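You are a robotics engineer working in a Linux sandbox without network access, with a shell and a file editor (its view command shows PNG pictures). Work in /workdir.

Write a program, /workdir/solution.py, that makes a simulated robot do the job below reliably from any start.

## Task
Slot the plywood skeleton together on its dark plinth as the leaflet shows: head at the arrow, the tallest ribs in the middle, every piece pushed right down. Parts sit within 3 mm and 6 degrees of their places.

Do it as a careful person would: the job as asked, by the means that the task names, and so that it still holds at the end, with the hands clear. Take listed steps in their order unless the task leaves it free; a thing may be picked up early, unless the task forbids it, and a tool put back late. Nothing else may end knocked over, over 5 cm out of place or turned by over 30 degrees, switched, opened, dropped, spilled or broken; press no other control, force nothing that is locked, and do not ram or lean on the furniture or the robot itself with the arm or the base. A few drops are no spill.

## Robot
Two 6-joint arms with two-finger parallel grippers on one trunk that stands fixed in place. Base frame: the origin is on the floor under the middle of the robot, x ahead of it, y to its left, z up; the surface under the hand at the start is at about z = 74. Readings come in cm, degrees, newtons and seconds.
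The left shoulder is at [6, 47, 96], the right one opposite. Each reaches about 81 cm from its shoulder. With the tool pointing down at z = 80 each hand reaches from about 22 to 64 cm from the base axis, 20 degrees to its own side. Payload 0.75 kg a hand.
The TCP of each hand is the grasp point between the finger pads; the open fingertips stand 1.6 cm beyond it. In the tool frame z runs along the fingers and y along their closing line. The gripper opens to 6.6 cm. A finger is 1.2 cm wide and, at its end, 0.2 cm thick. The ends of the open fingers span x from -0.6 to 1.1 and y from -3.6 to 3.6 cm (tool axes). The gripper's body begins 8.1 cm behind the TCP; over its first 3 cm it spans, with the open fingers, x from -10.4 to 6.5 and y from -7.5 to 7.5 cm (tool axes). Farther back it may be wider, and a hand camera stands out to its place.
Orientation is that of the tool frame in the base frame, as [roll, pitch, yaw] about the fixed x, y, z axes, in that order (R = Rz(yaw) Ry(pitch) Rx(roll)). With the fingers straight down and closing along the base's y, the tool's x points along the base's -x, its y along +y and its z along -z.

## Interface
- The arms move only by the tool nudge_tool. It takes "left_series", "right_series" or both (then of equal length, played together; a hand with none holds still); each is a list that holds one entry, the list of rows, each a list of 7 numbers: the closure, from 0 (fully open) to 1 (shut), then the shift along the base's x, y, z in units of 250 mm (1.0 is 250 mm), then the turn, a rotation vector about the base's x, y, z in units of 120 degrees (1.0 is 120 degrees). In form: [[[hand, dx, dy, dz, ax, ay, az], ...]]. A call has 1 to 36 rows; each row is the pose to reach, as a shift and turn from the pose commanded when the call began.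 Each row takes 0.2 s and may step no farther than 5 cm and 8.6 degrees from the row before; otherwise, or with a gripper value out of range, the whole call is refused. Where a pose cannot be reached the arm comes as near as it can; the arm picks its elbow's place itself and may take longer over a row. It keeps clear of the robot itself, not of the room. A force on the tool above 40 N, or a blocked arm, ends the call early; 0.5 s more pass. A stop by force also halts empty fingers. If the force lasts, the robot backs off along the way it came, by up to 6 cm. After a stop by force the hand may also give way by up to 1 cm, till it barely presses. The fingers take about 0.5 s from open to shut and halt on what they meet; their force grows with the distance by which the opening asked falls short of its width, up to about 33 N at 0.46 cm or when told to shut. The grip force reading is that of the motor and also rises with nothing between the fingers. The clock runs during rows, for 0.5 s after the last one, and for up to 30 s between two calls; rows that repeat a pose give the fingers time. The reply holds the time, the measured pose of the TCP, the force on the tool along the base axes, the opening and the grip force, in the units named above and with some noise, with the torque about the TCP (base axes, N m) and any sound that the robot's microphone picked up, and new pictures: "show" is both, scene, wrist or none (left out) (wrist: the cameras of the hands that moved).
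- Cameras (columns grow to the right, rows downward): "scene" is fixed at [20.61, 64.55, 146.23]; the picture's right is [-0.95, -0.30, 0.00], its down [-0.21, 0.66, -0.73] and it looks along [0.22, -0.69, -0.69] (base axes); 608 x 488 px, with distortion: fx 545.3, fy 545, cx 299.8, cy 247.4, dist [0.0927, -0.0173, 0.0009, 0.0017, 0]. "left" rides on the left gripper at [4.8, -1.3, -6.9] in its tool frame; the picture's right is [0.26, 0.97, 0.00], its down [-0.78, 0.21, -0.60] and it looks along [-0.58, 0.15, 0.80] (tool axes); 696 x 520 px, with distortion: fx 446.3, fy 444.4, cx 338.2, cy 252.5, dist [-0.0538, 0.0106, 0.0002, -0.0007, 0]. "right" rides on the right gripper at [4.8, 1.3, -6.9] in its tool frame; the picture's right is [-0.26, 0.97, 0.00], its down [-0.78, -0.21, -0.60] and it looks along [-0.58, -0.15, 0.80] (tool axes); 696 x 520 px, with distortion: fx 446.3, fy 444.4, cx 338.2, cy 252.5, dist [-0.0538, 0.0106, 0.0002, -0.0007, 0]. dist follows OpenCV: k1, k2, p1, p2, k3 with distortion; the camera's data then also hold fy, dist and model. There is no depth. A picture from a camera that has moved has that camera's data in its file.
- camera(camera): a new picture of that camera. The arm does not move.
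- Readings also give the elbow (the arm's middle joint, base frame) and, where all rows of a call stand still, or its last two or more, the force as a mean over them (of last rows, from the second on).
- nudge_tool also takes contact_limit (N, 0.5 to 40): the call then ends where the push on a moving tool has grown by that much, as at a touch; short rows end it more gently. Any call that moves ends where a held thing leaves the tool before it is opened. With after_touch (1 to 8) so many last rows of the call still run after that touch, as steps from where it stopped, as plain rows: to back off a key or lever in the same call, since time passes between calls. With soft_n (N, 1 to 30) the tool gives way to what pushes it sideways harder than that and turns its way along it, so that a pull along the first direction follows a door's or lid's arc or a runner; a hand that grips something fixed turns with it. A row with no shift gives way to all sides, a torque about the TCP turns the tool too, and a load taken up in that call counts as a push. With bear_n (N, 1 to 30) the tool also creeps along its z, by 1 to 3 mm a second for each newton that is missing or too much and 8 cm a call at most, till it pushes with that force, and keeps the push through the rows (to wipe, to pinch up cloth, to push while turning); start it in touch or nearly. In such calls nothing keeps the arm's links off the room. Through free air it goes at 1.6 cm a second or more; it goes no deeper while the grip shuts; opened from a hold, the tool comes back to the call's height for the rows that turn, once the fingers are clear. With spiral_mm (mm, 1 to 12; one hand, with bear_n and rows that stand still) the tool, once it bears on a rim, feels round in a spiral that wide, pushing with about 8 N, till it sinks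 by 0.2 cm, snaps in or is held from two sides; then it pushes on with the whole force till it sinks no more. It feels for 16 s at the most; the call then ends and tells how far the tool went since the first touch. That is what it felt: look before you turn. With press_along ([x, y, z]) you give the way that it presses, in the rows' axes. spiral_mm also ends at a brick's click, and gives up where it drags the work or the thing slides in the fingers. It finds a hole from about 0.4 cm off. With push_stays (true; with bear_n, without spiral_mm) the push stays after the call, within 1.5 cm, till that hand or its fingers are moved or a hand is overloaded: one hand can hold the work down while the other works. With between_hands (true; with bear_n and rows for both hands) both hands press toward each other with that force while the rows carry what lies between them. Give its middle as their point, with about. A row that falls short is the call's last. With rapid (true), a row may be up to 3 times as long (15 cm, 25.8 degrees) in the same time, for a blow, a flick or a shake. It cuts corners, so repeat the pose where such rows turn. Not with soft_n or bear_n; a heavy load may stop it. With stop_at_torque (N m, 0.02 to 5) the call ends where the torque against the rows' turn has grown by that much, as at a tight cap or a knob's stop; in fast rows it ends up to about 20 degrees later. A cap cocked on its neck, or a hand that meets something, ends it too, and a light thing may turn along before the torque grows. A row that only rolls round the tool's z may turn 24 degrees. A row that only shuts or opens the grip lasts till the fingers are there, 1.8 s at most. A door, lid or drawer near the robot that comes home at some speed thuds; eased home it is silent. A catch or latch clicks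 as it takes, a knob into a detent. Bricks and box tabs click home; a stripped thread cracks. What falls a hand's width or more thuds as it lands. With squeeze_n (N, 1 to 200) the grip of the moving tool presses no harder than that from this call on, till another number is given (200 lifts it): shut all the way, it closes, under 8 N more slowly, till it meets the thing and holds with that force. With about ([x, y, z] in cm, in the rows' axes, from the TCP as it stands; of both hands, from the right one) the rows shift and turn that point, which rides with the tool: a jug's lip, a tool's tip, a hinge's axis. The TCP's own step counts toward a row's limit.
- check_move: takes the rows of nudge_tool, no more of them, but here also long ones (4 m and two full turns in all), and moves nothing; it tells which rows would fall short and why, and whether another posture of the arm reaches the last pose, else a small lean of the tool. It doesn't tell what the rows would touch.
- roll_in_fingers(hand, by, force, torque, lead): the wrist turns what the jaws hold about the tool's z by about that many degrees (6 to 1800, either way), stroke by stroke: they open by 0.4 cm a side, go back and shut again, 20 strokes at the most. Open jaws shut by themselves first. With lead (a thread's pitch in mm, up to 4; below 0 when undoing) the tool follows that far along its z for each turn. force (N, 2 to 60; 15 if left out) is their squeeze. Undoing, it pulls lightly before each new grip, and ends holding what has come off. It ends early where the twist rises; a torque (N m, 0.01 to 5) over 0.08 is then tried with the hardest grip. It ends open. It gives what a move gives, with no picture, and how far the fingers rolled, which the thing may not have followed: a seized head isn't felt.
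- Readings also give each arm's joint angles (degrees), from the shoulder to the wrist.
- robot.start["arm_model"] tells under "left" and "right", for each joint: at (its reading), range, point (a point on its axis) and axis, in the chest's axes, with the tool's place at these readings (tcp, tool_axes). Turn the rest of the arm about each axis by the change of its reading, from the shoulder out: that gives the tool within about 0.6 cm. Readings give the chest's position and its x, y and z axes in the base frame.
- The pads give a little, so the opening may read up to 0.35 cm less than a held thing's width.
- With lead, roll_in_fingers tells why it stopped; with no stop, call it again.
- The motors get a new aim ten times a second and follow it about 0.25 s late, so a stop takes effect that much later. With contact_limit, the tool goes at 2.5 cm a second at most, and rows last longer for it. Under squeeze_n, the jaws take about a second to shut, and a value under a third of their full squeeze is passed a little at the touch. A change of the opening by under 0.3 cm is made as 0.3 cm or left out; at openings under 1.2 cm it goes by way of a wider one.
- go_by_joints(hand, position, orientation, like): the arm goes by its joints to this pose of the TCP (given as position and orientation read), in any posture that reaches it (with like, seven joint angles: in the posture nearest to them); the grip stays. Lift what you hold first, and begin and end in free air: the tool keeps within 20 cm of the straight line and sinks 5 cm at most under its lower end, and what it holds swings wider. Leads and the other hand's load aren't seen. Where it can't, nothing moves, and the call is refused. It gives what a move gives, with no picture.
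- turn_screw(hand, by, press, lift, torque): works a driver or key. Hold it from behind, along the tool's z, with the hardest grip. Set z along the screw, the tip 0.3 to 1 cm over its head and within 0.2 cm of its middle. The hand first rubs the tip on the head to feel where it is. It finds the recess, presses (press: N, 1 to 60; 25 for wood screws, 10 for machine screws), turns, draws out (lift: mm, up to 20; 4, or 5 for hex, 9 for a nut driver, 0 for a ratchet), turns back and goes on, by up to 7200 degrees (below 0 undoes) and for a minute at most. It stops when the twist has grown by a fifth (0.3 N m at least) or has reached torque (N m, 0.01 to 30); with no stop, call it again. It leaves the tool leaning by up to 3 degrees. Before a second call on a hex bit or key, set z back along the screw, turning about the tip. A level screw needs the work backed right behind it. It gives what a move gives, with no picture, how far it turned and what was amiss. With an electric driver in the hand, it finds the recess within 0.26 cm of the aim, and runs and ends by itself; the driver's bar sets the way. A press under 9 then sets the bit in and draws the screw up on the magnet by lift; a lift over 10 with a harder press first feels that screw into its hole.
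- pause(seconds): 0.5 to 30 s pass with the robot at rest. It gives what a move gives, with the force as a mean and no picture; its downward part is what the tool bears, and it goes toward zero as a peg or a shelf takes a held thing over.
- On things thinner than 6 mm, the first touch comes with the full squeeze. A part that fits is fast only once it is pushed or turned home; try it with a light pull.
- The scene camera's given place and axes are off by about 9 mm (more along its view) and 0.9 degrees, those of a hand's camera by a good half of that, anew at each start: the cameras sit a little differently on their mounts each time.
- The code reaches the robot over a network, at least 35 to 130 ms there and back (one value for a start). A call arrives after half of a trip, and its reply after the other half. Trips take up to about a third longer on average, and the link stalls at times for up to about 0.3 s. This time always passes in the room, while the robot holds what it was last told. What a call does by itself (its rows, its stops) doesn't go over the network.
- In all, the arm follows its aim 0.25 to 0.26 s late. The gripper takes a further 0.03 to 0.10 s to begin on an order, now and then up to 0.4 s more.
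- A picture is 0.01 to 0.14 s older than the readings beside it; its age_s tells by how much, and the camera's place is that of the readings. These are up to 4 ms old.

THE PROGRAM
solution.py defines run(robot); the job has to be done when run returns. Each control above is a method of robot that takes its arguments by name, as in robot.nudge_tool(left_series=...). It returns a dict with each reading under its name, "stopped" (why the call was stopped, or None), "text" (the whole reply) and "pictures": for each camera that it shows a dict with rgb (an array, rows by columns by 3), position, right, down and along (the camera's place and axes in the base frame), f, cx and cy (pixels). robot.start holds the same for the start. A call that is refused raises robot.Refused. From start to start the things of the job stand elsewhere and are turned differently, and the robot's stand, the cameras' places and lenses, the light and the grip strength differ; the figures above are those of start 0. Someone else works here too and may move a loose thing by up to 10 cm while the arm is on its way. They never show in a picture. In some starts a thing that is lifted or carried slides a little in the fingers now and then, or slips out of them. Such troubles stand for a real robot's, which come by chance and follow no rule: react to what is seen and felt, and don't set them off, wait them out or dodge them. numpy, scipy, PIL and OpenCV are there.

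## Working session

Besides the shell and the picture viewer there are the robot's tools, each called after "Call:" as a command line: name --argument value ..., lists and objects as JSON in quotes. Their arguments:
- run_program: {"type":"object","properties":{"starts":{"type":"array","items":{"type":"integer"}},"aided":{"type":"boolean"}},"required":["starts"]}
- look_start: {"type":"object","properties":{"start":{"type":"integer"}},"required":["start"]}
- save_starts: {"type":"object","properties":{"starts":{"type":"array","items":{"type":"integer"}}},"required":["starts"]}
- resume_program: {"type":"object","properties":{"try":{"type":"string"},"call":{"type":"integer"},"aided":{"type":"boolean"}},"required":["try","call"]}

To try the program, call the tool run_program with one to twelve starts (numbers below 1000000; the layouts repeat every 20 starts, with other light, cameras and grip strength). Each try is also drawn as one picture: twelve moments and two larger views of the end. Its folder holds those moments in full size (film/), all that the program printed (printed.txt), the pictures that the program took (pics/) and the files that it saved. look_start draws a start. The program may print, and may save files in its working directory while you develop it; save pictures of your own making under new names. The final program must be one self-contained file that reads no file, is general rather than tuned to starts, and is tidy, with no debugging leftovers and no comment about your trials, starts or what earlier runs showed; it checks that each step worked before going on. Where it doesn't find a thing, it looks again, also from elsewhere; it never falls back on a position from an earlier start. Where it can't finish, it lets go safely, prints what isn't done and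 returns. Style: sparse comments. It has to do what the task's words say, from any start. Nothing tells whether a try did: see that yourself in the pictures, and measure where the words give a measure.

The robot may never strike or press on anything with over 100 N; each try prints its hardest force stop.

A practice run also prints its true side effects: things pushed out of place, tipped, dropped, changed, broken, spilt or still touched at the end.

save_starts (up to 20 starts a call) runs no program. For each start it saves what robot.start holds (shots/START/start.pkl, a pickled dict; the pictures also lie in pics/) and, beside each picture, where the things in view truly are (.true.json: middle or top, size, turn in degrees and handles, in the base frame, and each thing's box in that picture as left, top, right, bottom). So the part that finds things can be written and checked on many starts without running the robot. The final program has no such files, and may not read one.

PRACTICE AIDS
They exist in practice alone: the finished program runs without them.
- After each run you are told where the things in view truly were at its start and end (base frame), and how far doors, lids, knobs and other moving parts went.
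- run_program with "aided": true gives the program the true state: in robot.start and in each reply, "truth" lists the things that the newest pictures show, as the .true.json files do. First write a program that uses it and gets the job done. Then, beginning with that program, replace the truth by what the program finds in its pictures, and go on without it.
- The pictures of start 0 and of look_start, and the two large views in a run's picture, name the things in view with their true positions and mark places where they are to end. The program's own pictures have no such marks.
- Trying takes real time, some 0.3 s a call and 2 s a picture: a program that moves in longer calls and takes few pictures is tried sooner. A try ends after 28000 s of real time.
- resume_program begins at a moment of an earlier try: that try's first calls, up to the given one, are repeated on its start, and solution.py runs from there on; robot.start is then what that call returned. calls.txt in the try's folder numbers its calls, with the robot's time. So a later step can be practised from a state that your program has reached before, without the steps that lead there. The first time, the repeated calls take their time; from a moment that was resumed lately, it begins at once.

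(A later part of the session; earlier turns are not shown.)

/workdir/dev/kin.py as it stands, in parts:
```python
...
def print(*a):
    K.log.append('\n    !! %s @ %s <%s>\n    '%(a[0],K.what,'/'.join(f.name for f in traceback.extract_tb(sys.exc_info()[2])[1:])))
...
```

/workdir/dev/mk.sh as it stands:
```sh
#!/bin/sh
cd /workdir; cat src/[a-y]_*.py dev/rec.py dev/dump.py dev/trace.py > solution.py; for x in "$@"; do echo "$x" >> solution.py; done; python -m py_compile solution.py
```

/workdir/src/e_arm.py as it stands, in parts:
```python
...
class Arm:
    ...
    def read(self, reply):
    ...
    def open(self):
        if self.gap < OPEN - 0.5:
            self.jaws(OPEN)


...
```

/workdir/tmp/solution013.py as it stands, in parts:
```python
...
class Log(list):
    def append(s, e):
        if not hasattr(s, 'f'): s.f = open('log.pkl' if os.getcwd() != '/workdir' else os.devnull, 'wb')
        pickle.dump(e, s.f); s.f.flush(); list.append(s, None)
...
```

```bash
cd /workdir; cat src/g_room.py src/h_plan.py
```

```text
# ---------------------------------------------------------------- ways through the room

class Room:
    """What an arm has to keep clear of."""

    def __init__(self, arm, without=(), alone=False, moved=()):
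        world, other = arm.world, arm.world.other(arm)
        poses = {body: body.pose() for body in world.known() if body.parent is not arm and body not in without}
        poses.update(moved)
        things = [(body.shape, T) for body, T in poses.items()] + [(TRUNK, np.eye(4))]
        self.things = [(shape, inv(T)) for shape, T in things]
        corners = [apply(T, np.vstack([face for face, _ in shape.faces])) for shape, T in things]
        self.boxes = np.array([(c.min(0), c.max(0)) for c in corners]).reshape(-1, 2, 3)
        self.floor = world.table.pose()[2, 3]
        self.wood = np.vstack([(0, 0, 0)] + [apply(T, shape.points) for shape, T in things if shape.colour == 'wood'])
        self.top = max(self.floor + 13, self.wood[:, 2].max())
        self.arm, self.others = arm, []
        if not alone:
            self.avoid(other, [other.q])

    def avoid(self, other, postures, thickness=2.5, cloud=None):
        cloud = other.cloud() if cloud is None else cloud
        hands = np.vstack([apply(other.hand(q)[0], cloud) for q in postures])
        links = np.vstack([other.links(q) for q in postures])
        self.others = [(cKDTree(hands), thickness), (cKDTree(links), 4.5 + thickness)]

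    def apart(self, q):
        """How far the arm's links keep from the other arm, and its wrist from the robot's chest."""
        links = self.arm.links(q)
        return min([links[-1, 0] - 2] + [tree.query(links)[0].min() - thickness - 4.5 for tree, thickness in self.others])

    def admits(self, T, spare=0):
        """Whether the arm reaches the pose with its links clear of the other arm."""
        return (q := self.arm.reach(T)) is not None and self.apart(q) > spare

    def clearance(self, T, cloud, within=4.0):
        """The room round the hand in that pose. The pieces' tips are thin enough to pass between its points."""
        points, wood = apply(T, cloud), apply(inv(T), self.wood)[:, None]
        tips = np.maximum(PALM[:, 0] - wood, wood - PALM[:, 1]).max(2).min()
        least = min(within, tips, points[:, 2].min() - self.floor)
        near = ((self.boxes[:, 0] < points.max(0) + least) & (self.boxes[:, 1] > points.min(0) - least)).all(1)
        for i in np.flatnonzero(near):
            low, high = self.boxes[i]
            close = points[((points > low - max(least, 0)) & (points < high + max(least, 0))).all(1)]
            if len(close):
                least = min(least, self.things[i][0].distance(apply(self.things[i][1], close), max(least, 0.01)))
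        for tree, thickness in self.others:
            least = min(least, tree.query(points[::2], distance_upper_bound=within + thickness)[0].min() - thickness)
        return least


def within_reach(arm, T, allowed=0.0):
    """The pose, drawn toward the shoulder if it lies too far out."""
    way = apply(T, WRIST) - arm.pivots[1]
    far = np.sqrt(max(max(LONGEST - 1.5, allowed) ** 2 - way[2] ** 2, 100))
    return pose(way * (1, 1, 0) * min(far / norm(way[:2]) - 1, 0)) @ T


def climb(arm, room, cloud, q, start):
    """The least room on a way up from q, and its postures. It sets out by steps of `start` and swerves for room."""
    def step(x, y):
        way = shift(x, y) @ pose(start if len(postures) < 4 else (0, 0, 2.5))
        after = arm.solve(within_reach(arm, way @ T, arm.stretch(T)), postures[-1])[0]
        free = [room.clearance(arm.hand(q)[0], cloud, 2.4) for q in ((postures[-1] + after) / 2, after)]
        return min(free[0] + 0.2 * free[1], 1.2 * free[1]) - 0.1 * np.hypot(x, y), min(free), after

    postures, least = [q], 2.4
    while apply(T := arm.hand(postures[-1])[0], cloud)[:, 2].min() < room.top + 7 and len(postures) < 12 and least > -0.3:
        steps = [step(0, 0)]
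        steps += [step(x, y) for x, y in ((0.7, 0), (-0.7, 0), (0, 0.7), (0, -0.7)) if steps[0][1] < 2.3]
        _, free, after = max(steps, key=lambda item: item[0])
        postures, least = postures + [after], min(least, free)
    return least, postures


def way_up(arm, room, cloud, q):
    """The climb from q, aslant if there is no room straight up, and how low the hand reaches in each posture."""
    climbs = [climb(arm, room, cloud, q, (0, 0, 2.5))]
    if climbs[0][0] < min(0.8, room.clearance(arm.hand(q)[0], cloud)):
        climbs += [climb(arm, room, cloud, q, rot((0, 0, yaw)) @ (2, 0, 1.3)) for yaw in range(0, 360, 30)]
    postures = max(climbs, key=lambda item: item[0])[1]
    return postures, np.array([apply(arm.hand(q)[0], cloud)[:, 2].min() for q in postures])


def routes(arm, end, room, cloud):
    """Lists of postures from here to the end, the better ones first. A load is carried as low as may be."""
    distance = norm(offset(arm.pose(), arm.hand(end)[0]) * (1, 1, 0.3, 0.2, 0.2, 0.2))
    if distance < 10:
        yield [arm.q, end]
    climbs, random = [way_up(arm, room, cloud, q) for q in (arm.q, end)], np.random.default_rng(0)

    def up_to(level):
        return [postures[:1 + (bottoms < level).sum()] for postures, bottoms in climbs]

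    low = np.arange(max(bottoms[0] for _, bottoms in climbs) - 0.5, room.top + 7, 2.5)
    for level in [*low[:9 * bool(arm.load())], room.top + 2, room.top + 6, *low]:
        out, back = up_to(level)
        yield out + back[::-1]
    for _ in range(40):
        ends, aside = up_to(room.top + random.uniform(-8, 8)), pose(random.normal((-6, 8 * arm.sign, 2), (7, 7, 3)))
        middle = [arm.solve(within_reach(arm, aside @ arm.hand(way[-1])[0]), way[-1])[0] for way in ends]
        yield ends[0] + middle + ends[1][::-1]


def paced(arm, corners, room, cloud, margins, wanted):
    """Rows of joint angles through the corners, shorter where things are near; None if the way is not free."""
    marks = np.array([apply(arm.hand(q)[0], box((0, 6), (0, 6), (0, -20))) for q in corners])
    lengths = np.maximum(norm(np.diff(marks, axis=0), axis=2).max(1), abs(np.diff(corners, axis=0)).max(1) / 2.2)
    along = np.r_[0, np.cumsum(lengths + 1e-6)]
    path, s, step = [], 0, 0.8
    while s < along[-1]:
        s = min(s + step, along[-1])
        path.append(np.array([np.interp(s, along, angles) for angles in np.transpose(corners)]))
        free = min(room.clearance(arm.hand(path[-1])[0], cloud), room.apart(path[-1]))
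        if free < min(wanted, margins[0] - 0.25 + 0.1 * s, margins[1] - 0.25 + 0.1 * (along[-1] - s)):
            return None
        step = min(np.clip(free, 0.8, 3.4), step + 0.7, 0.8 + 0.4 * (along[-1] - s))
    return path


def free_way(arm, goal, thickness=2.5):
    end, other = arm.reach(goal, 0.3), arm.world.other(arm)
    if end is None:
        raise Trouble(f'the {arm.side} arm cannot reach there')
    room, cloud = Room(arm, alone=True), arm.sweep()
    room.avoid(other, [other.q], thickness)
    margins = [min(room.clearance(T, cloud), room.apart(q)) for T, q in ((arm.pose(), arm.q), (goal, end))]
    for wanted, give in ((1.8, 0), (0.65, 0.3)):
        for corners in routes(arm, end, room, cloud):
            if path := paced(arm, corners, room, cloud, np.subtract(margins, give), wanted):
                return path


def travel(arm, goal):
    if not (path := free_way(arm, goal) or free_way(arm, goal, 1.3)):
        raise Trouble(f'the {arm.side} arm finds no free way')
    arm.learn_aim(arm.glide(path))


def first_free(arm, poses, room, cloud, wanted):
    for T in (T if arm.stretch(T) < LONGEST + 2.5 and arm.reach(T) is not None else within_reach(arm, T) for T in poses):
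        if room.clearance(T, cloud) > wanted and arm.reach(T) is not None:
            return T
    raise Trouble(f'the {arm.side} arm finds no room there')


def park(arm):
    """Sends the arm off to the side; the other one goes first if it bars the way."""
    def rest(mover):
        return hand_at((30, 34 * mover.sign, 103), -25 * mover.sign, 5)

    for mover in (arm, arm.world.other(arm)):
        if min(arm.miss(rest(arm)), mover.miss(rest(mover))) > 3 and (path := free_way(mover, rest(mover))):
            mover.glide(path)
    if arm.miss(rest(arm)) > 3:
        travel(arm, rest(arm))


def make_way(arm, poses):
    """Sends the other arm off if it stands near the way through these poses."""
    room, cloud = Room(arm, arm.world.bodies), arm.cloud()
    postures = [arm.q] + [arm.solve(within_reach(arm, raised(T, h)), arm.home)[0] for T in poses for h in (10, 0)]
    passed = [q for a, b in zip(postures, postures[1:]) for q in np.linspace(a, b, 5)[1:]]
    if min(min(room.clearance(arm.hand(q)[0], cloud, 2), room.apart(q)) for q in passed) < 2:
        park(arm.world.other(arm))


def looking_at(arm, point, yaw, dip, distance):
    """The hand's pose that shows the point a little below the open fingers."""
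    camera = pose(point) @ turn(z=yaw) @ turn(y=90 + dip) @ shift(z=-distance) @ turn(y=-7) @ turn(z=90)
    return camera @ inv(arm.camera.local())


def vantages(arm, frame, subjects, keep_off=(), unlike=()):
    """Free poses from which the camera measures the subjects at the frame, above all along its y; the best first.

    The other hand is to pass the poses `keep_off`, and is taken to stand at the first of them.
    """
    world, other, point = arm.world, arm.world.other(arm), frame[:3, 3]
    room, cloud, scene = Room(arm), arm.cloud(), world.known()
    room.avoid(other, [other.q] + [other.solve(T, other.q)[0] for T in keep_off])
    ground = room.boxes[[shape.colour in ('grey', 'brown', 'wood') for shape, _ in room.things], :, 1]
    way = point - arm.pivots[1]
    ahead, options = np.arctan2(way[1], way[0]) / RAD, []

    def free(T):
        P = apply(T, cloud)
        unknown = (P[:, 1] < ground.min()) | (P[:, 1] > ground.max())
        return P[unknown, 2].min(initial=999) > room.floor + 13 and room.clearance(T, cloud, 2.1) > 2 and room.admits(T, 2)

    for asides, dips in ((range(-60, 61, 20), (28, 42, 58)), (range(-50, 51, 20), (21, 35, 50))):
        for aside, dip in itertools.product(asides, dips) if len(options) < 6 else ():
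            poses = (looking_at(arm, point, ahead + aside, dip, distance) for distance in (15, 18, 22, 27, 33, 40))
            options += itertools.islice(filter(free, poses), 1)
    stand = next(iter(keep_off), other.pose())
    poses = [stand @ body.local() if body.parent is other else body.pose() for body in scene]
    items = [(body.shape, T) for body, T in zip(scene, poses)] + other.pieces(stand)
    wooden = np.array([shape.colour == 'wood' for shape, _ in items] + [False] * 4)

    def doubt(T):
        to_camera, view, total = inv(T @ arm.camera.local()), arm.view, 0
        view.render([(shape, to_camera @ M) for shape, M in items + arm.pieces(T)])
        for group in subjects:
            information = np.diag(np.repeat((10.0, 0.2), 3))
            for i in map(scene.index, group):
                P, N, bare = view.samples(items[i][0], to_camera @ poses[i], i, real=False)
                if len(P) >= 20:
                    u, G = view.motion(apply(inv(frame) @ poses[i], P), to_camera @ frame)
                    G, weight = (G * N[..., None]).sum(1), np.where(wooden[view.at(view.item, u + 2 * N)], 0.2, 1)
                    information += without_swell(G, weight * 4 / max(1, len(P) / 100), bare).T @ G
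            total += np.diag(np.linalg.inv(information)) @ (0.4, 1, 0.4, 0.001, 0.001, 0.001)
        eye = inv(to_camera @ frame)[:3, 3]
        edge_on = ramp(abs(eye[1]) / norm(eye), 0.3, 0.12)
        return total * (1 + 2 * edge_on) * 3 ** sum(norm(offset(T, old)[3:]) < 25 for old in unlike)

    return sorted(options, key=doubt)


def take_vantage(arm, poses):
    """Goes to the first of the poses that has a free way, and gives it."""
    for T in poses[:4]:
        if path := free_way(arm, T) or free_way(arm, T, 1.3):
            arm.learn_aim(arm.glide(path))
            arm.open()
            return [T]
    return []


# ---------------------------------------------------------------- places and grips

LEAN = 10


class Place:
    """Where a piece is to sit on a base. It first meets something `lead` above that, near its point `seat`."""

    def __init__(self, name, base, nominal, seat, lead, supports=()):
        self.name, self.base, self.nominal, self.lead, self.supports = name, base, nominal, lead, supports
        self.seat, self.part = np.array([0, 0, seat]), None
        self.overhangs = bool(supports) and abs(nominal[0, 3]) > 9
        self.play = 2.0 if base.name != 'plinth' else 0.0
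        self.slant = (0, 0) if supports else (-0.28, LEAN)

    def pose(self):
        shifts = []
        for support in self.supports:
            joint = apply(inv(support.nominal) @ self.nominal, self.seat) * (1, 0, 1)
            shifts.append(apply(support.part.offset(self.base), joint) - apply(support.nominal, joint))
        return self.base.pose() @ pose(np.mean(shifts or [np.zeros(3)], 0)) @ self.nominal

    def side(self, arm):
        T = self.pose()
        return np.sign(T[:3, 1] @ (arm.pivots[1] - T[:3, 3]))

    def above(self, side, lift, aside=0.0, lean=0.0):
        """The piece's pose on its way in, shifted and leaning toward that side."""
        return self.pose() @ shift(0, side * aside, lift) @ about((0, side * PLY / 2, 0), turn(x=-side * lean))

    def fill(self, part):
        """Takes the piece to sit here. From the backbone on, the skeleton's pieces go with one another."""
        parent = self.supports[0].part if len(self.supports) == 1 else self.base
        along = shift(np.clip(self.error(part)[0], -self.play, self.play))
        self.part = part.attach(parent, inv(parent.pose()) @ self.pose() @ along, SEATED * 1.5, pose(self.seat))
        for legs in self.supports if len(self.supports) == 2 else ():
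            legs.part.attach(part, inv(part.pose()) @ legs.part.pose(), SEATED, shift(z=5.5))

    def vacate(self):
        for body in self.part.family()[::-1]:
            body.attach(self.base, body.offset(self.base), SEATED)
        self.part = None

    def error(self, part):
        return untwist(about(-self.seat, inv(self.pose()) @ part.pose()))

    def takes(self, part):
        error = self.error(part)
        across = np.hypot(max(abs(error[0]) - self.play, 0), error[1])
        return abs(error[2]) < 0.3 and across < 0.35 and abs(error[3:]).max() < 7 + 2 * self.play


def leaflet_steps(base):
    def across(name, x, z, seat, lead, supports=()):
        return Place(name, base, shift(x, 0, z) @ turn(z=90), seat, lead, supports)

    legs = [across('pair of legs', x, 0.5, 0, 0.9) for x in (-9, 9)]
    spine = [Place('backbone', base, shift(z=5), 1, 2.6, legs)]
    ribs = [[across(name, way * x, 4, 3.6, 2.8, spine) for way in (-1, 1)] for name, x in zip(RIBS, (1, 3, 5, 7))]
    tails = [across('tail bone', x, z, 1.5, 2.8, spine) for x, z in ((14, 4.2), (11.6, 5.2))]
    neck = [across('neck crosspiece', -13.4, 7.2, 1.4, 2.4, spine)]
    skulls = [Place('skull half', base, shift(-13.4, y, 7.6), 1.4, 2.4, neck) for y in (-1.4, 1.4)]
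    return [legs, spine, *ribs, tails[:1], tails[1:], neck, skulls]


def free_grooves(part, racks):
    middle = (part.shape.outline[:, 0].max() + part.shape.outline[:, 0].min()) / 2
    places = []
    for rack in racks:
        shape = rack.shape
        taken = [body.local()[1, 3] for body in part.world.bodies if body.parent is rack and body is not part]
        places += [Place(part.name, rack, shift(0, y, shape.floor) @ turn(z=yaw) @ shift(-middle), 0, shape.top - shape.floor)
                   for y in shape.grooves if all(abs(y - other) > 1 for other in taken)
                   for yaw in (0, 180)[:1 + (part.name not in SYMMETRIC)]]
    return sorted(places, key=lambda place: abs(place.pose()[1, 3]))


# Spots to grip, in the piece's plane: x, z, the width across its edges (0: by its faces) and a cost.
SPOTS = {name: [(1.5, 3.6, 0, 0.8), (0, height - 1.3, 0, 1)] +
         [(0, max(height - 3.5, 6.4), 1.42, 0), (0, height - 1.7, 1.35, 0.7)] * (height > 8) for name, height in RIBS.items()}
SPOTS.update({'pair of legs': [(0, 4.2, 0, 0), (1.8, 4.2, 0, 0.6)],
              'backbone': [(x, z, 0, (x / 6) ** 2 + cost) for x in range(-6, 7, 2) for z, cost in ((2.05, 0), (2.45, 3))],
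              'tail bone': [(0, 3.1, 0, 0), (1.1, 1, 0, 0.8)],
              'neck crosspiece': [(0, 1.4, 5, 3), (1.5, 1.2, 0, 0), (0, 2, 0, 3)],
              'skull half': [(-1.3, 2, 0, 0), (-0.3, 2.7, 0, 0.6), (-2.9, 1.9, 0, 1.5), (0.9, 2, 0, 3)]})
# Spots to pinch a lying piece across its edges: the same, and the slope of the closing line.
PINCHES = {name: [(0, 1.8, 5.6, 0.3, 0), (0, min(height - 1, 6.4), 1.42, 0, 0)] for name, height in RIBS.items()}
PINCHES.update({'pair of legs': [(3.25, 2.35, 1.5, 0, 6), (2.1, 4.4, 2.3, 1, 55)],
                'backbone': [(x, 1.8, 3.6, abs(x) / 6, 90) for x in range(-8, 9, 2)],
                'tail bone': [(0, 1.3, 4.2, 0, 0), (0.15, 1.45, 3.4, 1, -37)],
                'neck crosspiece': [(0, 1.7, 5, 0, 0)],
                'skull half': [(-1.05, 1.76, 3.52, 0, 90)]})


class Grip:
    """The hand's pose in the piece's frame, and the side from which it comes.

    A leaning hand turns the piece square to its pads.
    """

    def __init__(self, held, width, cost, lean=0, away=(0, 0, 1)):
        self.held, self.local, self.width, self.cost, self.away = held, held @ turn(x=lean), width, cost, np.array(away)
        self.opening, self.release = min(width + 1.3 + abs(lean) / 20, OPEN), width + 0.65

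    def backed(self, distance):
        return pose(self.away * distance) @ self.local


def present_grip(arm):
    return Grip(inv(arm.load().local()), arm.gap, 0)


def upright_grips(name):
    leans = range(-25, 26, 5) if name == 'backbone' else (0,)
    for (x, z, width, cost), yaw, tilt, lean in itertools.product(SPOTS[name], (0, 180), range(-40, 61, 5), leans):
        for side in (1, -1) if name in SYMMETRIC and x else (1,):
            held = hand_at((side * x, 0, z), yaw + 90 * (width > 0), tilt)
            yield Grip(held, width or PLY, cost + (tilt / 45) ** 2 + 0.7 * (tilt < 0) + (lean / 7) ** 2, lean)


def loose_grips(name):
    """Grips from all sides. A pinch reaches a little past the far face, so that the tips come down on the table."""
    spots = [(*spot, 0) for spot in SPOTS[name] if not spot[2]] + PINCHES[name]
    for (x, z, width, cost, slope), yaw, tilt in itertools.product(spots, (0, 180), range(-180, 180, 15)):
        for side in (1, -1) if name in SYMMETRIC and x else (1,):
            held = shift(side * x, 0, z) @ turn(y=-side * slope) @ hand_at((0, 0, 0), yaw + 90 * (width > 0), tilt)
            held[1, 3] = np.sign(held[1, 2]) * (0.55 - 0.5 * abs(held[1, 0])) * (width > 0)
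            yield Grip(held, width or PLY, min(cost, 1), away=-held[:3, 2])


class Move:
    """One arm takes a piece with a grip and brings it to a place, perhaps turned round."""

    def __init__(self, arm, part, grip, place, flip, cost):
        self.arm, self.part, self.grip, self.place, self.flip, self.cost = arm, part, grip, place, flip, cost


def grudge(arm, part, grip):
    """A cost for what this arm has lately tried in vain."""
    return sum(0.3 + 0.7 * (norm(offset(old.grip.held, grip.held) * np.repeat((1, 0.08), 3)) < 1)
               for old in arm.failed[-5:] if old.part.name == part.name)


def best_move(arm, part, start, places, grips, room=None):
    """The cheapest way for the arm to bring the piece to one of the places, from the start pose or from its hand."""
    flips = [np.eye(4)] + [turn(z=180)] * (part.name in SYMMETRIC)
    targets = [(place, flip, [place.pose() @ flip, place.above(place.side(arm), place.lead + 1.2, *place.slant) @ flip])
               for place in places for flip in flips]
    options = []
    for grip in grips:
        first = [start @ grip.backed(h) for h in (0, 2.5) if start is not None]
        far, basic = max(map(arm.stretch, first), default=0), grip.cost + grudge(arm, part, grip)
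        for place, flip, target in targets if far < LONGEST + 2 else ():
            second = [T @ grip.held for T in target]
            stretch = max(far, *map(arm.stretch, second))
            way = second[0][:3, 3] - arm.pivots[1]
            easy = hand_at(way, np.arctan2(way[1], way[0]) / RAD, 20)
            if stretch < LONGEST + 2:
                twisted = max(norm(offset(easy, T)[3:]) for T in first[:1] + second[:1])
                cost = basic + ramp(stretch, 54, 62) ** 2 * 1.5 + (twisted / 130) ** 2
                options.append((Move(arm, part, grip, place, flip, cost), first, second))
    empty, best, seen = Room(arm, [part], alone=True), None, {}
    room = room or Room(arm, alone=True, moved={part: start} if start is not None else {})
    for move, first, second in sorted(options, key=lambda option: option[0].cost):
        limit = best.cost if best else 20
        if move.cost > limit:
            break
        if move.grip not in seen:
            cloud = arm.cloud(move.grip.opening, False)
            free = min((room.clearance(T, cloud, 0.6) for T in first), default=0.6)
            seen[move.grip] = free if free > 0.2 and all(room.admits(T) for T in first) else -1
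        free = seen[move.grip]
        if free > 0.2:
            cloud = np.vstack([arm.cloud(gap, False) for gap in (move.grip.width, move.grip.release)])
            free = min(free, *(empty.clearance(T, cloud, 0.6) for T in second))
        move.cost += 2 * (0.6 - free) + 10 * max(0.25 - free, 0)
        if free > -0.15 and move.cost < limit and all(empty.admits(T) for T in second):
            best = move
    return best


def plan(world, parts, places, grooves):
    """The moves that bring one of the pieces to one of the places, by way of a free groove if need be."""
    def direct(part, start):
        moves = (best_move(arm, part, start, places, upright_grips(part.name)) for arm in world.arms)
        return [move for move in moves if move]

    plans = [[move] for part in parts for move in direct(part, part.pose())]
    for part in parts if min([moves[0].cost for moves in plans], default=9) > 2.8 else ():
        for groove in grooves(part)[:6]:
            for last in direct(part, groove.pose()):
                first = best_move(world.other(last.arm), part, part.pose(), [groove], upright_grips(part.name))
                plans += [[first, last]] if first else []
    return min(plans, key=lambda moves: sum(move.cost + 1 for move in moves), default=[])


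def best_offer(giver, part, grip, choices, enough=8):
    """A pose in which to hold the piece out, and the other arm's move from there to one of the lists of places."""
    taker, local, random = giver.world.other(giver), inv(grip.held), np.random.default_rng(len(giver.failed))
    offers = [hand_at(random.normal((36, 0, 99), (3, 4, 2)), -giver.sign * yaw, tilt) @ turn(z=roll)
              for yaw, tilt, roll in random.uniform((20, 15, -180), (140, 75, 180), (500, 3))]
    offers.sort(key=lambda T: (T @ local)[:3, 2] @ (0, giver.sign, -1.2))
    own, hand, found = Room(giver, [part], alone=True), giver.cloud(grip.width, False), []
    cloud = np.r_[hand, apply(local, part.shape.points)]
    offers = (T for T in offers if own.clearance(T, cloud) > 3 and own.admits(T) and own.admits(T @ shift(z=-5)))
    for T in itertools.islice(offers, 5 * enough):
        room = Room(taker, alone=True, moved={part: T @ local})
        room.avoid(giver, [giver.reach(T)], 0.4, hand)
        for detour, places in enumerate(choices):
            if move := best_move(taker, part, T @ local, places, upright_grips(part.name), room):
                move.cost += 2 * detour
                found.append((T, move))
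        if len(found) >= enough * len(choices):
            break
    return min(found, key=lambda offer: offer[1].cost, default=None)


def best_lift(part, choices):
    """The cheapest way to pick up a fallen piece as it lies, such that it can be handed over."""
    moves, best = [], (99, None)
    for arm in part.world.arms:
        room = Room(arm, alone=True)
        for grip in loose_grips(part.name):
            poses = [part.pose() @ grip.backed(h) for h in (0.7, 2.5, 5)]
            if (steep := -poses[0][2, 2]) > 0.55 and all(map(room.admits, poses)):
                free = min(room.clearance(T, arm.cloud(grip.opening), 0.4) for T in poses)
                cost = grip.cost + grudge(arm, part, grip) + 4 * (1.4 - steep - free) + ramp(arm.stretch(poses[1]), 54, 62)
                moves += [Move(arm, part, grip, None, None, cost)] if free > 0.12 else []
    for move in sorted(moves, key=lambda move: move.cost)[:16]:
        if move.cost < best[0] and (offer := best_offer(move.arm, part, move.grip, choices, 2)):
            best = min(best, (move.cost + 0.3 * offer[1].cost, move), key=lambda item: item[0])
    return best[1]
```

```bash
cd /workdir; cat src/i_job.py src/j_job.py
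```

```text
# ---------------------------------------------------------------- taking and fitting pieces

TIPPED = np.array([0.01, 0.01, 0.01, 0.3, 1.2, 0.3])


def see(arm, base, part, doubt, frame=np.eye(4)):
    """Takes a picture and fits the base with what stands on it, and then the piece, more loosely if need be."""
    world, view = arm.world, arm.world.look(arm)
    bodies = [body for body in base.family() if body is not part] + [part]
    for body in bodies:
        body.loosen(NUDGED * 0.05 if body is base else SEATED * 0.1)
    shares = world.observe(view, bodies)
    for factor in (1, 3):
        if shares[part] == 0:
            before = world.snapshot()
            part.loosen(doubt * factor, frame)
            shares.update(world.observe(view, [part], 0.65))
            if not shares[part]:
                world.restore(before)
    return shares


def grasp(move):
    arm, part, grip, base = move.arm, move.part, move.grip, move.part.root()

    def hand(distance):
        return part.pose() @ grip.backed(distance)

    way = -grip.held[:3, 2] if part.parent in arm.world.arms else grip.away
    looks = [part.pose() @ pose(way * distance) @ grip.local for distance in np.arange(4, 30, 1.5)]
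    travel(arm, first_free(arm, looks, Room(arm), arm.cloud(OPEN), 2))
    arm.open()
    base.loosen(NUDGED)
    part.loosen(IN_GROOVE * (0.3, 1, 1, 1, 1, 1))
    shares = see(arm, base, part, SEATED * 1.5)
    if not (shares[base] or shares[part]) or shares[part] == 0:
        raise Trouble(f'the {part.name} is not where it was')
    arm.jaws(grip.opening)
    travel(arm, hand(2.5))
    arm.settle(hand(2.5), 0.2, tries=2)
    arm.move(hand(0.05), 0.7)
    arm.settle(hand(0), 0.13, tries=3)
    arm.jaws(0)
    if not -0.4 < arm.gap - grip.width < 0.25:
        raise Trouble(f'the fingers did not close on the {part.name}')
    slip = untwist(inv(arm.pose()) @ hand(0)) * (1, 0, 1, 0, 1, 0)
    arm.hold(part, twist(slip) @ inv(grip.held))


def pick(move):
    """Takes the piece and lifts it; one that has fallen may have to be drawn out from under something."""
    arm, base = move.arm, move.part.root()
    make_way(arm, [move.part.pose() @ move.grip.local])
    grasp(move)
    room, cloud, here, ways = Room(arm), arm.cloud(), arm.pose(), [np.array([0, 0, 3.2])]
    if base is move.part:
        ways += [rot((0, 0, yaw)) @ (3.5, 0, rise) for rise in (2, 0.7) for yaw in range(0, 360, 30)]
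    way = max(ways, key=lambda way: sum(room.clearance(pose(way * k / 4) @ here, cloud, 0.7) for k in (1, 2, 3, 4)))
    arm.move(pose(way) @ here, 0.6)
    base.loosen(NUDGED)


def hand_over(giver, choices):
    """Passes the load to the other hand; gives that hand's move to one of the places."""
    part = giver.load()
    part.loosen(IN_HAND * 2, inv(part.local()))
    see(giver, part, part, IN_HAND * 3, inv(part.local()))
    if not (offer := best_offer(giver, part, present_grip(giver), choices)):
        raise Trouble(f'the {part.name} cannot be handed over')
    T, move = offer
    make_way(giver, [T])
    travel(giver, T)
    grasp(move)
    giver.jaws(giver.gap + 1.3)
    giver.move(giver.pose() @ shift(z=-5), 0.7)
    return move


def lay_down(arm):
    """Lowers the load onto a free spot of the table and lets it go."""
    room, cloud, here = Room(arm), arm.cloud(), arm.pose()
    height = here[2, 3] + room.floor + 0.15 - apply(here, cloud)[:, 2].min()
    room.floor -= 20
    spots = [pose((x, y, height), rot((0, 0, yaw)) @ here[:3, :3])
             for yaw in (0, 45, -45, 90, -90) for x in range(38, 54, 3) for y in range(-30, 31, 4)]
    for T in sorted(spots, key=lambda T: -room.clearance(T, cloud, 6)):
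        if room.admits(T) and room.admits(raised(T, 3)):
            travel(arm, raised(T, 3))
            arm.move(T, 0.5)
            arm.load().parent = None
            return arm.jaws(arm.gap + 2)
    raise Trouble(f'the {arm.side} arm finds no spot to put its load down')


class Fitting:
    """Sets a held piece into its place, while the other hand's camera watches."""

    def __init__(self, move):
        self.move, self.arm, self.part, self.place = move, move.arm, move.part, move.place
        self.world, self.base, self.lead = move.arm.world, move.place.base, move.place.lead
        self.watcher, self.vantages, self.aside, self.caught = self.world.other(self.arm), [], 0.0, None
        self.way, self.slant = self.place.side(self.arm), self.place.slant
        # Held lightly, a blocked piece slides in the fingers rather than jam or tip the skeleton.
        self.light = len(self.place.supports) == 1 and (self.place.overhangs or move.grip.width == PLY)

    def hand(self, lift, aside=0.0, lean=0.0, yaw=0.0):
        """The hand's pose for the piece at that height; once its fork has caught, the hand no longer twists it."""
        T = self.place.above(self.way, lift, aside, lean) @ turn(z=yaw)
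        if self.caught is not None:
            T = T @ about(self.place.seat, turn(0, *untwist(inv(self.caught) @ self.part.local())[4:]))
        return T @ inv(self.part.local())

    def error(self):
        return self.place.error(self.part) * (1, self.way, 1, 1, 1, 1)

    def see(self, arm):
        return see(arm, self.base, self.part, IN_HAND * 2, inv(self.part.local()))

    def look(self, force=1.0):
        """Looks after a touch; gives the piece's shift and turn from its place."""
        self.base.loosen(NUDGED)
        self.part.loosen(IN_HAND * force, inv(self.part.local()))
        self.world.P[self.arm.wander, self.arm.wander] += np.diag(WANDER ** 2)
        for support in self.place.supports:
            support.part.loosen(SEATED, pose(support.seat))
        if self.place.overhangs:
            spine = next(body for body in self.base.family() if body.name == 'backbone')
            spine.loosen(TIPPED, shift(9 * np.sign(self.place.nominal[0, 3]), 0, -4))
        self.see(self.arm)
        for again in range(3):
            if again:
                self.watch([self.arm.pose()])
            if self.see(self.watcher)[self.part]:
                return self.error()
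        raise Trouble(f'the {self.part.name} does not show in the fingers')

    def arrive(self):
        poses = [self.hand(self.lead + h, *self.slant) for h in np.arange(1.5, 30)]
        above = first_free(self.arm, poses, Room(self.arm, alone=True), self.arm.sweep(), 0.9)
        make_way(self.arm, [above])
        travel(self.arm, above)

    def watch(self, poses=()):
        """Brings the other camera to a place that it has not had yet."""
        frame = self.place.pose() @ pose(self.place.seat + (0, 0, min(self.lead, 1)))
        others = [body for body in self.base.family() if body is not self.part]
        self.vantages += take_vantage(self.watcher, vantages(self.watcher, frame, [[self.part], others], poses, self.vantages))
        self.base.loosen(NUDGED)

    def sight(self):
        """Makes sure that the piece, its supports and most of what else stands there show where they should."""
        for _ in range(3):
            self.watch([self.hand(0.8, *self.slant), self.hand(self.lead, *self.slant), self.hand(0)])
            own, shares = self.see(self.arm), self.see(self.watcher)
            upset = any(shares[support.part] == 0 and not own[support.part] for support in self.place.supports)
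            if shares.pop(self.part) and mean_share(shares.values(), 0) > 0.4 and not upset:
                return
        raise Trouble(f'the {self.part.name} or its place does not show where it should')

    def hover(self):
        arm = self.arm
        if arm.miss(above := self.hand(self.lead + 1.2, *self.slant)) > 1.4:
            travel(arm, above)
        arm.move(self.hand(self.lead + 0.45, *self.slant))
        self.see(arm)
        self.see(self.watcher)
        goal, seat = self.hand(self.lead + 0.4, *self.slant), apply(self.part.local(), self.place.seat)
        arm.settle(goal, 0.08, seat)
        free = Room(arm, alone=True).clearance(self.hand(0), arm.cloud(loaded=False))
        if arm.miss(goal, seat) > 0.5 or arm.solve(self.hand(0), arm.q)[1] > 0.1 or free < -0.45:
            raise Trouble(f'the {self.part.name} cannot be held over its place with this grip')

    def lower(self, lift, gain=0.0):
        """Goes to that height over the slot; with a gain, learns how far the arm drifts along the backbone."""
        self.arm.move(self.hand(lift, self.aside), 0.3)
        self.aside = np.clip(self.aside - gain * self.error()[1], -0.35, 0.35)

    def into_slot(self):
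        """Lowers the piece until its fork catches, lines the slots up and goes on down."""
        self.caught = self.part.local()
        for _ in range(4):
            self.lower(1.75, 0.25)
            error = self.look(0.4)
            for lift in (1.65, 1.55, 1.5):
                if (norm(error[:2]) > 0.1 or error[2] > 2) and abs(error[4:]).max() < 6:
                    self.lower(lift, 0.25)
                    error = self.error()
            if norm(error[:2]) > 0.4 or error[2] > 2.1 or abs(error[4:]).max() > 6:
                return False
            if self.light:
                self.arm.jaws(0, 1)
            for lift in (0.75, 0.55, 0.35, 0.15) if self.light else (0.1,):
                self.lower(min(lift, error[2] - 0.05))
                expected, error = self.error()[2], self.look()
                if error[2] < 0.25 or error[2] > max(expected + 0.15, 0.85):
                    break
                self.aside *= error[2] > 0.85
            if not 0.6 < error[2] < 1.3:
                return error[2] < 1
            self.aside -= 0.07 * np.sign(error[1]) * (abs(error[1]) > 0.1)
        return False

    def into_mortise(self):
        """Leans the piece so that its lower edge dips in, slides it to the far wall and wriggles it upright there."""
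        def glide(*stations):
            self.arm.follow([self.hand(self.lead - depth, *rest) for depth, *rest in stations])

        glide(*((depth, y, LEAN) for depth, y in ((-0.1, -0.28), (0.15, -0.26), (0.3, -0.1), (0.4, 0.15), (0.45, 0.4))))
        push = 0.4
        while (error := self.look())[1] < -0.07 and error[2] > self.lead - 0.25 and push < 1:
            push += 0.3
            glide((0.45, push, LEAN))
        if abs(error[0]) > 0.22 + self.place.play or abs(error[1]) > 0.2:
            return False
        wriggle = (0.6, 1.2, 0.8, 0.4, 0, -0.4, -0.8, -1.2, -0.8, -0.4, 0)
        glide(*((0.5, push, lean, yaw) for lean, yaw in zip(np.linspace(9, 3, 11), wriggle)),
              (0.6, push), (0.75, 0.6 * push), (0.9, 0.2 * push))
        return self.look()[2] < self.lead - 0.3

    def let_go(self):
        arm, part, place = self.arm, self.part, self.place
        if not self.light:
            arm.move(self.hand(-0.3), 0.3)
        back = (part.pose() @ self.move.flip)[:3, :3] @ self.move.grip.away
        place.fill(part)
        arm.jaws(self.move.grip.release)
        arm.move(within_reach(arm, pose(3 * back) @ arm.pose(), arm.stretch(arm.pose())), 0.7)
        self.base.loosen(NUDGED)
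        for again in range(3):
            if again:
                park(arm)
                self.watch()
                part.loosen(SEATED, pose(place.seat))
            if see(self.watcher, self.base, part, SEATED * 2, pose(place.seat))[part] and place.takes(part):
                return
        place.vacate()
        raise Trouble(f'the {part.name} does not sit in its place')

    def withdraw(self):
        self.caught = None
        if self.arm.load():
            if len(self.place.supports) == 1:
                self.arm.jaws(0, 1)
            self.arm.move(raised(self.arm.pose(), max(self.lead + 0.5 - self.error()[2], 0.1)), 0.5)
            self.arm.jaws(0)

    def run(self):
        self.arm.hold(self.part, self.part.local() @ self.move.flip)
        self.arrive()
        for attempt in range(3 if self.place.supports else 8):
            if attempt in (0, 1, 2, 5):
                self.sight()
            self.hover()
            try:
                if self.into_slot() if self.place.supports else self.into_mortise():
                    return self.let_go()
            finally:
                self.withdraw()
        raise Trouble(f'the {self.part.name} does not go in')
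# ---------------------------------------------------------------- the job

# Places of the left hand for a look over the table, with heading and tilt; the right hand mirrors them.
SURVEY = [((36, 12, 101), -30, -5), ((19, 12, 102), -15, 8), ((19, 32, 102), -15, 8), ((33, 44, 102), -100, 10),
          ((50, 26, 98), -100, 5)]
TRIES = 10


class Job:
    def __init__(self, robot):
        self.world = world = World(robot)
        self.plinth, self.holder = world.add('plinth', plinth()), world.add('holder', holder())
        self.leaflet = world.add('leaflet', leaflet())
        self.racks = [world.add('rack', rack(7)) for _ in range(2)]
        self.steps = leaflet_steps(self.plinth)
        self.places = [place for step in self.steps for place in step]
        self.parts = [world.add(place.name, SHAPES[place.name]) for place in self.places]
        self.spine = next(part for part in self.parts if part.name == 'backbone')
        self.random = np.random.default_rng(0)
        for arm in world.arms:
            world.look(arm, robot.start['pictures'][arm.side])

    def loose(self):
        return [part for part in self.parts if all(place.part is not part for place in self.places)]

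    def due(self):
        """The free places of the leaflet's first unfinished step."""
        return next(filter(None, ([place for place in step if not place.part] for step in self.steps)), [])

    def missing(self):
        return [part for part in self.parts if not part.parent]

    def grooves(self, part):
        return free_grooves(part, [self.holder] if part is self.spine else self.racks)

    def look_from(self, arm, poses, stray):
        views = []
        park(self.world.other(arm))
        for T in poses if not arm.load() else ():
            T = moved(T, self.random.uniform(-1, 1, 6) * (4, 6, 1, 0, 0, 15) * stray)
            if arm.reach(T) is not None:
                travel(arm, T)
                arm.open()
                views.append(self.world.look(arm))
        return views

    def look_round(self, stray):
        return [view for arm in self.world.arms for view in self.look_from(
            arm, [hand_at((x, y * arm.sign, z), yaw * arm.sign, tilt) for (x, y, z), yaw, tilt in SURVEY], stray)]

    def look_along(self, body, stray):
        T = body.pose()
        arm = min(self.world.arms, key=lambda arm: arm.stretch(T))
        poses = [looking_at(arm, apply(T, (0, end * body.shape.width / 4, 3)), heading(T) + way * 60, 58, 29)
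                 for way, end in ((1, 1), (1, -1), (-1, -1), (-1, 1))]
        return self.look_from(arm, poses, stray / 2)

    def take_stock(self, stray):
        """Finds out where everything is."""
        world, loose = self.world, self.loose()
        views = self.look_round(stray)
        for part in loose:
            part.parent = part.parent if part.parent in world.arms else None
        if not (still_there(world, views, self.plinth) or find_plinth(world, views, self.plinth)):
            raise Trouble('the plinth was not found')
        for body in self.racks:
            body.parent = body.parent if still_there(world, views, body) else None
        if not all(body.parent or find_rack(world, views, body) for body in self.racks):
            raise Trouble('a rack was not found')
        if self.spine in loose and not self.spine.parent:
            self.spine.attach(self.holder, shift(z=self.holder.shape.floor), IN_GROOVE)
            if not confirm(world, views, self.holder, holder_places(world, views), [self.spine]):
                self.spine.parent = None
        if not self.leaflet.parent:
            confirm(world, views, self.leaflet, leaflet_places(world, views), [self.leaflet])
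        refit(world, views, [body for body in world.known() if body is not self.leaflet])
        self.check(views)
        self.find_seated(views)
        if self.missing():
            views += [view for body in self.racks[::-1] for view in self.look_along(body, stray)]
        while self.missing():
            if racked := [part for part in self.loose() if part.parent in (None, *self.racks) and part is not self.spine]:
                name_parts(world, views, self.racks, racked)
            if self.missing():
                self.find_fallen(views)

    def find_fallen(self, views):
        """Finds one fallen piece, which may hide others."""
        for part in self.missing():
            if find_stray(self.world, views, part, self.plinth.local()[:3, 3]):
                for place in self.due():
                    if place.name == part.name and place.takes(part):
                        place.fill(part)
                return
        raise Trouble(f'the {self.missing()[0].name} was not found')

    def find_seated(self, views):
        """Looks for pieces at the places that are due, where one may have been let go."""
        for place in self.due():
            part = next((part for part in self.missing() if part.name == place.name), None)
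            poses = [raised(place.pose(), lift) for lift in (0, 1)]
            if part and find_at(self.world, views, part, self.plinth, poses, SEATED * 2) and place.takes(part):
                place.fill(part)

    def check(self, views):
        """Gives the places whose pieces do not sit, and vacates those that bear nothing."""
        filled = [place for place in self.places if place.part]
        for place in filled:
            place.part.loosen(SEATED, pose(place.seat))
        gone = refit(self.world, views, self.plinth.family())
        faults = [place for place in filled if place.part in gone or not place.takes(place.part)]
        for place in faults[::-1]:
            if not any(other.part and place in other.supports for other in self.places):
                part = place.part
                place.vacate()
                part.parent = None if part in gone else part.parent
        return faults

    def put_back(self):
        """Sets what the hands hold into a free groove."""
        for arm in self.world.arms:
            if not arm.load() and not arm.opening:
                arm.jaws(arm.gap + 1)
        for arm in self.world.arms:
            if part := arm.load():
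                try:
                    arm.jaws(0)
                    grooves = [groove for groove in self.grooves(part) if self.random.random() < 0.7 or part is self.spine]
                    move = best_move(arm, part, None, grooves, [present_grip(arm)])
                    Fitting(move or hand_over(arm, [self.grooves(part)[:4]])).run()
                except Trouble as trouble:
                    print(f'Trouble while putting back: {trouble}.')

    def empty_hands(self):
        for _ in range(2):
            self.put_back()
        for arm in self.world.arms:
            if arm.load():
                lay_down(arm)
                raise Trouble(f'the {arm.side} arm had to lay its piece down')

    def retrieve(self, part, places):
        choices = [places, self.grooves(part)[:4]]
        if not (move := best_lift(part, choices)):
            raise Trouble(f'no arm can pick up the {part.name} as it lies')
        move.arm.failed.append(move)
        pick(move)
        Fitting(hand_over(move.arm, choices)).run()

    def bring(self, places):
        """Brings a piece to one of the places; a fallen one may get only as far as a groove."""
        parts = [part for part in self.loose() if part.name == places[0].name]
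        fallen = [part for part in parts if part.parent is self.world.table]
        moves = plan(self.world, fallen or parts, places, self.grooves)
        if fallen and not moves:
            self.retrieve(fallen[0], places)
        elif not moves:
            raise Trouble(f'no arm can bring the {places[0].name} to its place')
        for move in moves:
            move.arm.failed.append(move)
            pick(move)
            Fitting(move).run()
            move.arm.failed.remove(move)

    def build(self):
        while places := self.due():
            in_the_way = self.spine.parent is self.world.table and not places[0].supports
            self.bring(self.grooves(self.spine) if in_the_way else places)

    def inspect(self):
        views = []
        for arm in self.world.arms:
            park(self.world.other(arm))
            poses = []
            for x in (-11, 11):
                frame = self.plinth.pose() @ shift(x, 0, 7) @ turn(z=90)
                poses += take_vantage(arm, vantages(arm, frame, [self.plinth.family()], unlike=poses * 2))
                views.append(self.world.look(arm))
        return self.check(views)

    def work(self):
        """Gives what is left undone, if anything."""
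        for attempt in range(TRIES):
            try:
                self.put_back()
                try:
                    self.take_stock(attempt > 0)
                finally:
                    self.empty_hands()
                self.build()
                faults = self.inspect()
                if not self.due():
                    return ', '.join(f'the {place.name} does not sit right' for place in faults)
            except Trouble as trouble:
                print(f'Trouble: {trouble}.')
        unfitted = ', '.join(place.name for place in self.places if not place.part)
        return f'still to be fitted: {unfitted}' if unfitted else 'the skeleton could not be checked'

    def leave(self):
        for step in (self.empty_hands, *(lambda arm=arm: park(arm) for arm in self.world.arms)):
            try:
                step()
            except Trouble as trouble:
                print(f'Trouble while leaving: {trouble}.')


def run(robot):
    job = Job(robot)
    undone = job.work()
    job.leave()
    print(f'Not done: {undone}.' if undone else 'The skeleton is complete.')
```

```bash
cd /workdir; cp -r src tmp/src_040; grep -nE '^.{121,}$' src/*.py | cut -c1-220; cat > tmp/unused.py <<'EOF'
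import ast,re,glob,collections
src=''.join(open(f).read() for f in sorted(glob.glob('src/[a-y]_*.py')))
t=ast.parse(src)
loads=collections.Counter();stores=collections.Counter()
for n in ast.walk(t):
    if isinstance(n,ast.Name):(loads if isinstance(n.ctx,ast.Load) else stores)[n.id]+=1
    elif isinstance(n,ast.Attribute):(loads if isinstance(n.ctx,ast.Load) else stores)['.'+n.attr]+=1
    elif isinstance(n,(ast.FunctionDef,ast.ClassDef)):stores[n.name]+=1
for k in stores:
    b=k.lstrip('.')
    if not loads[b] and not loads['.'+b]: print('unused',k)
    elif k.startswith('.') and not loads[k]: print('attr unused',k)
# unused args / locals
for f in ast.walk(t):
    if isinstance(f,ast.FunctionDef):
        l={n.id for n in ast.walk(f) if isinstance(n,ast.Name) and isinstance(n.ctx,ast.Load)}
        s={n.id for n in ast.walk(f) if isinstance(n,ast.Name) and isinstance(n.ctx,ast.Store)}|{a.arg for a in f.args.args}
        u=[x for x in s-l if x not in('_','self')]
        if u: print(f.name,u)
# default args never passed
calls=collections.defaultdict(list)
for n in ast.walk(t):
    if isinstance(n,ast.Call):
        nm=n.func.id if isinstance(n.func,ast.Name) else n.func.attr if isinstance(n.func,ast.Attribute) else None
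        calls[nm].append(n)
for f in ast.walk(t):
    if isinstance(f,ast.FunctionDef) and f.args.defaults and f.name!='__init__':
        args=[a.arg for a in f.args.args if a.arg!='self']
        for a in args[len(args)-len(f.args.defaults):]:
            i=args.index(a)
            used=[len(c.args)>i or any(isinstance(x,ast.Starred) for x in c.args) or any(k.arg==a for k in c.keywords) for c in calls[f.name]]
            if not any(used): print('never passed',f.name,a)
            elif all(used): print('always passed',f.name,a)
EOF
python tmp/unused.py; cat dev/mk.sh; cat dev/x_drop.py; grep -n "\.force" dev/*.py | head
```

```text
src/b_shapes.py:71:                least = min(least, np.where((flat > 0) & (deep > 0), np.hypot(flat, deep), np.maximum(flat, deep)).min())
src/b_shapes.py:178:PALM = np.array([[(-3.9, -7.5, -13), (2.1, 7.5, -9.4)], [(-3.2, -2.2, -23), (2, 2.2, -13)], [(-10.8, -2.6, -16), (-3, 2.6, -11)]])
src/d_world.py:112:            marks = np.r_[view.pixels(marks) * (marks[:, 2:] > 3), view.pixels(apply(to_camera @ body.pose(), body.shape.points))]
src/d_world.py:114:                    (drawn[2] is body and abs(marks[len(scene):] - drawn[1])[view.inside(drawn[1])].max(initial=0) > 1.2):
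src/e_arm.py:139:        return lever * (0, 1.15, 0.45, 1.3, 0.7, 0), (0.16, 0.3, 0.35, 0.1, 0.2, 0.19) + abs(lever) * (0, 0.68, 0.1, 0.45, 0.3, 0)
src/f_find.py:29:        value, seen = view.plan(shade, inv(world.table.pose()) @ view.arm.camera.pose(), GRID_X[:, None], GRID_Y, height)
src/f_find.py:77:            shade[(abs(apply(inv(other.local()), grid)) < (other.shape.length / 2, other.shape.width / 2, 9)).all(2)] = 0
src/f_find.py:89:        return [(rectangle((x0 + x1) / 2, y, x1 - x0, 0.5), weight * w) for y, w in ((0, 1), (2.5, -0.25), (-2.5, -0.25))]
src/f_find.py:260:    scores = {name: np.einsum('gij,sij->gs', wood, [mask(name, *stand) for stand in stands]) for name in sorted(set(names))}
src/f_find.py:310:                rest = [view for view in best_views(world, views, body.shape, body.pose(), None) if not shares.get(view)]
src/f_find.py:328:    options = [(rack(count), shift(y=3.6 * k)) for count, ks in ((7, (-1, 0, 1)), (8, (-1.5, -0.5, 0.5, 1.5))) for k in ks]
src/g_room.py:30:        return min([links[-1, 0] - 2] + [tree.query(links)[0].min() - thickness - 4.5 for tree, thickness in self.others])
src/g_room.py:68:    while apply(T := arm.hand(postures[-1])[0], cloud)[:, 2].min() < room.top + 7 and len(postures) < 12 and least > -0.3:
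src/g_room.py:141:    for T in (T if arm.stretch(T) < LONGEST + 2.5 and arm.reach(T) is not None else within_reach(arm, T) for T in poses):
src/g_room.py:189:        return P[unknown, 2].min(initial=999) > room.floor + 13 and room.clearance(T, cloud, 2.1) > 2 and room.admits(T, 2)
src/h_plan.py:72:        places += [Place(part.name, rack, shift(0, y, shape.floor) @ turn(z=yaw) @ shift(-middle), 0, shape.top - shape.floor)
src/h_plan.py:80:         [(0, max(height - 3.5, 6.4), 1.42, 0), (0, height - 1.7, 1.35, 0.7)] * (height > 8) for name, height in RIBS.items()}
src/h_plan.py:82:              'backbone': [(x, z, 0, (x / 6) ** 2 + cost) for x in range(-6, 7, 2) for z, cost in ((2.05, 0), (2.45, 3))],
src/h_plan.py:227:                cost = grip.cost + grudge(arm, part, grip) + 4 * (1.4 - steep - free) + ramp(arm.stretch(poses[1]), 54, 62)
src/i_job.py:147:        self.vantages += take_vantage(self.watcher, vantages(self.watcher, frame, [[self.part], others], poses, self.vantages))
src/j_job.py:82:            if racked := [part for part in self.loose() if part.parent in (None, *self.racks) and part is not self.spine]:
src/j_job.py:128:                    grooves = [groove for groove in self.grooves(part) if self.random.random() < 0.7 or part is self.spine]
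unused __init__
unused _
attr unused .force
attr unused .key
never passed framed rim
always passed vantages unlike
always passed above aside
always passed above lean
#!/bin/sh
cd /workdir; cat src/[a-y]_*.py dev/rec.py dev/dump.py dev/trace.py > solution.py; for x in "$@"; do echo "$x" >> solution.py; done; python -m py_compile solution.py
@wrap(Fitting, 'arrive')
def _(old, f):
    if not hasattr(Dbg, 'rnd'):
        Dbg.rnd = np.random.default_rng(int(os.getcwd().split('start')[-1]) + SALT); Dbg.drops = set(Dbg.rnd.choice(16, DROPS, replace=False))
    k = sum(bool(p.part) for p in Dbg.job.places)
    if k not in Dbg.drops: return old(f)
    Dbg.drops.remove(k); arm = f.arm
    above = first_free(arm, [f.hand(f.lead + h, *f.slant) for h in np.arange(1.5, 30)], Room(arm, alone=True), arm.cloud(), 0.9)
    make_way(arm, [above]); path = free_way(arm, above); n = int(len(path) * Dbg.rnd.uniform(0, 1))
    if n: arm.glide(path[:n])
    print('TESTDROP', f.part.name, F(f.part.pose()[:3, 3], 0))
    arm.jaws(arm.gap + 1.2); arm.play([arm.aim] * 3); arm.jaws(0)
    raise Trouble('test drop stayed in the fingers')
dev/glides.py:13:        e.update(q1=arm.q.copy(),t1=arm.world.reply['time_s'],force=arm.force);T,axes,piv=arm.chain(arm.q);e['J']=np.cross(axes,(T@TIPS)[:3,3]-piv).T*RAD;e['stretch']=norm(piv[4]-piv[1]);G.append(e)
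```

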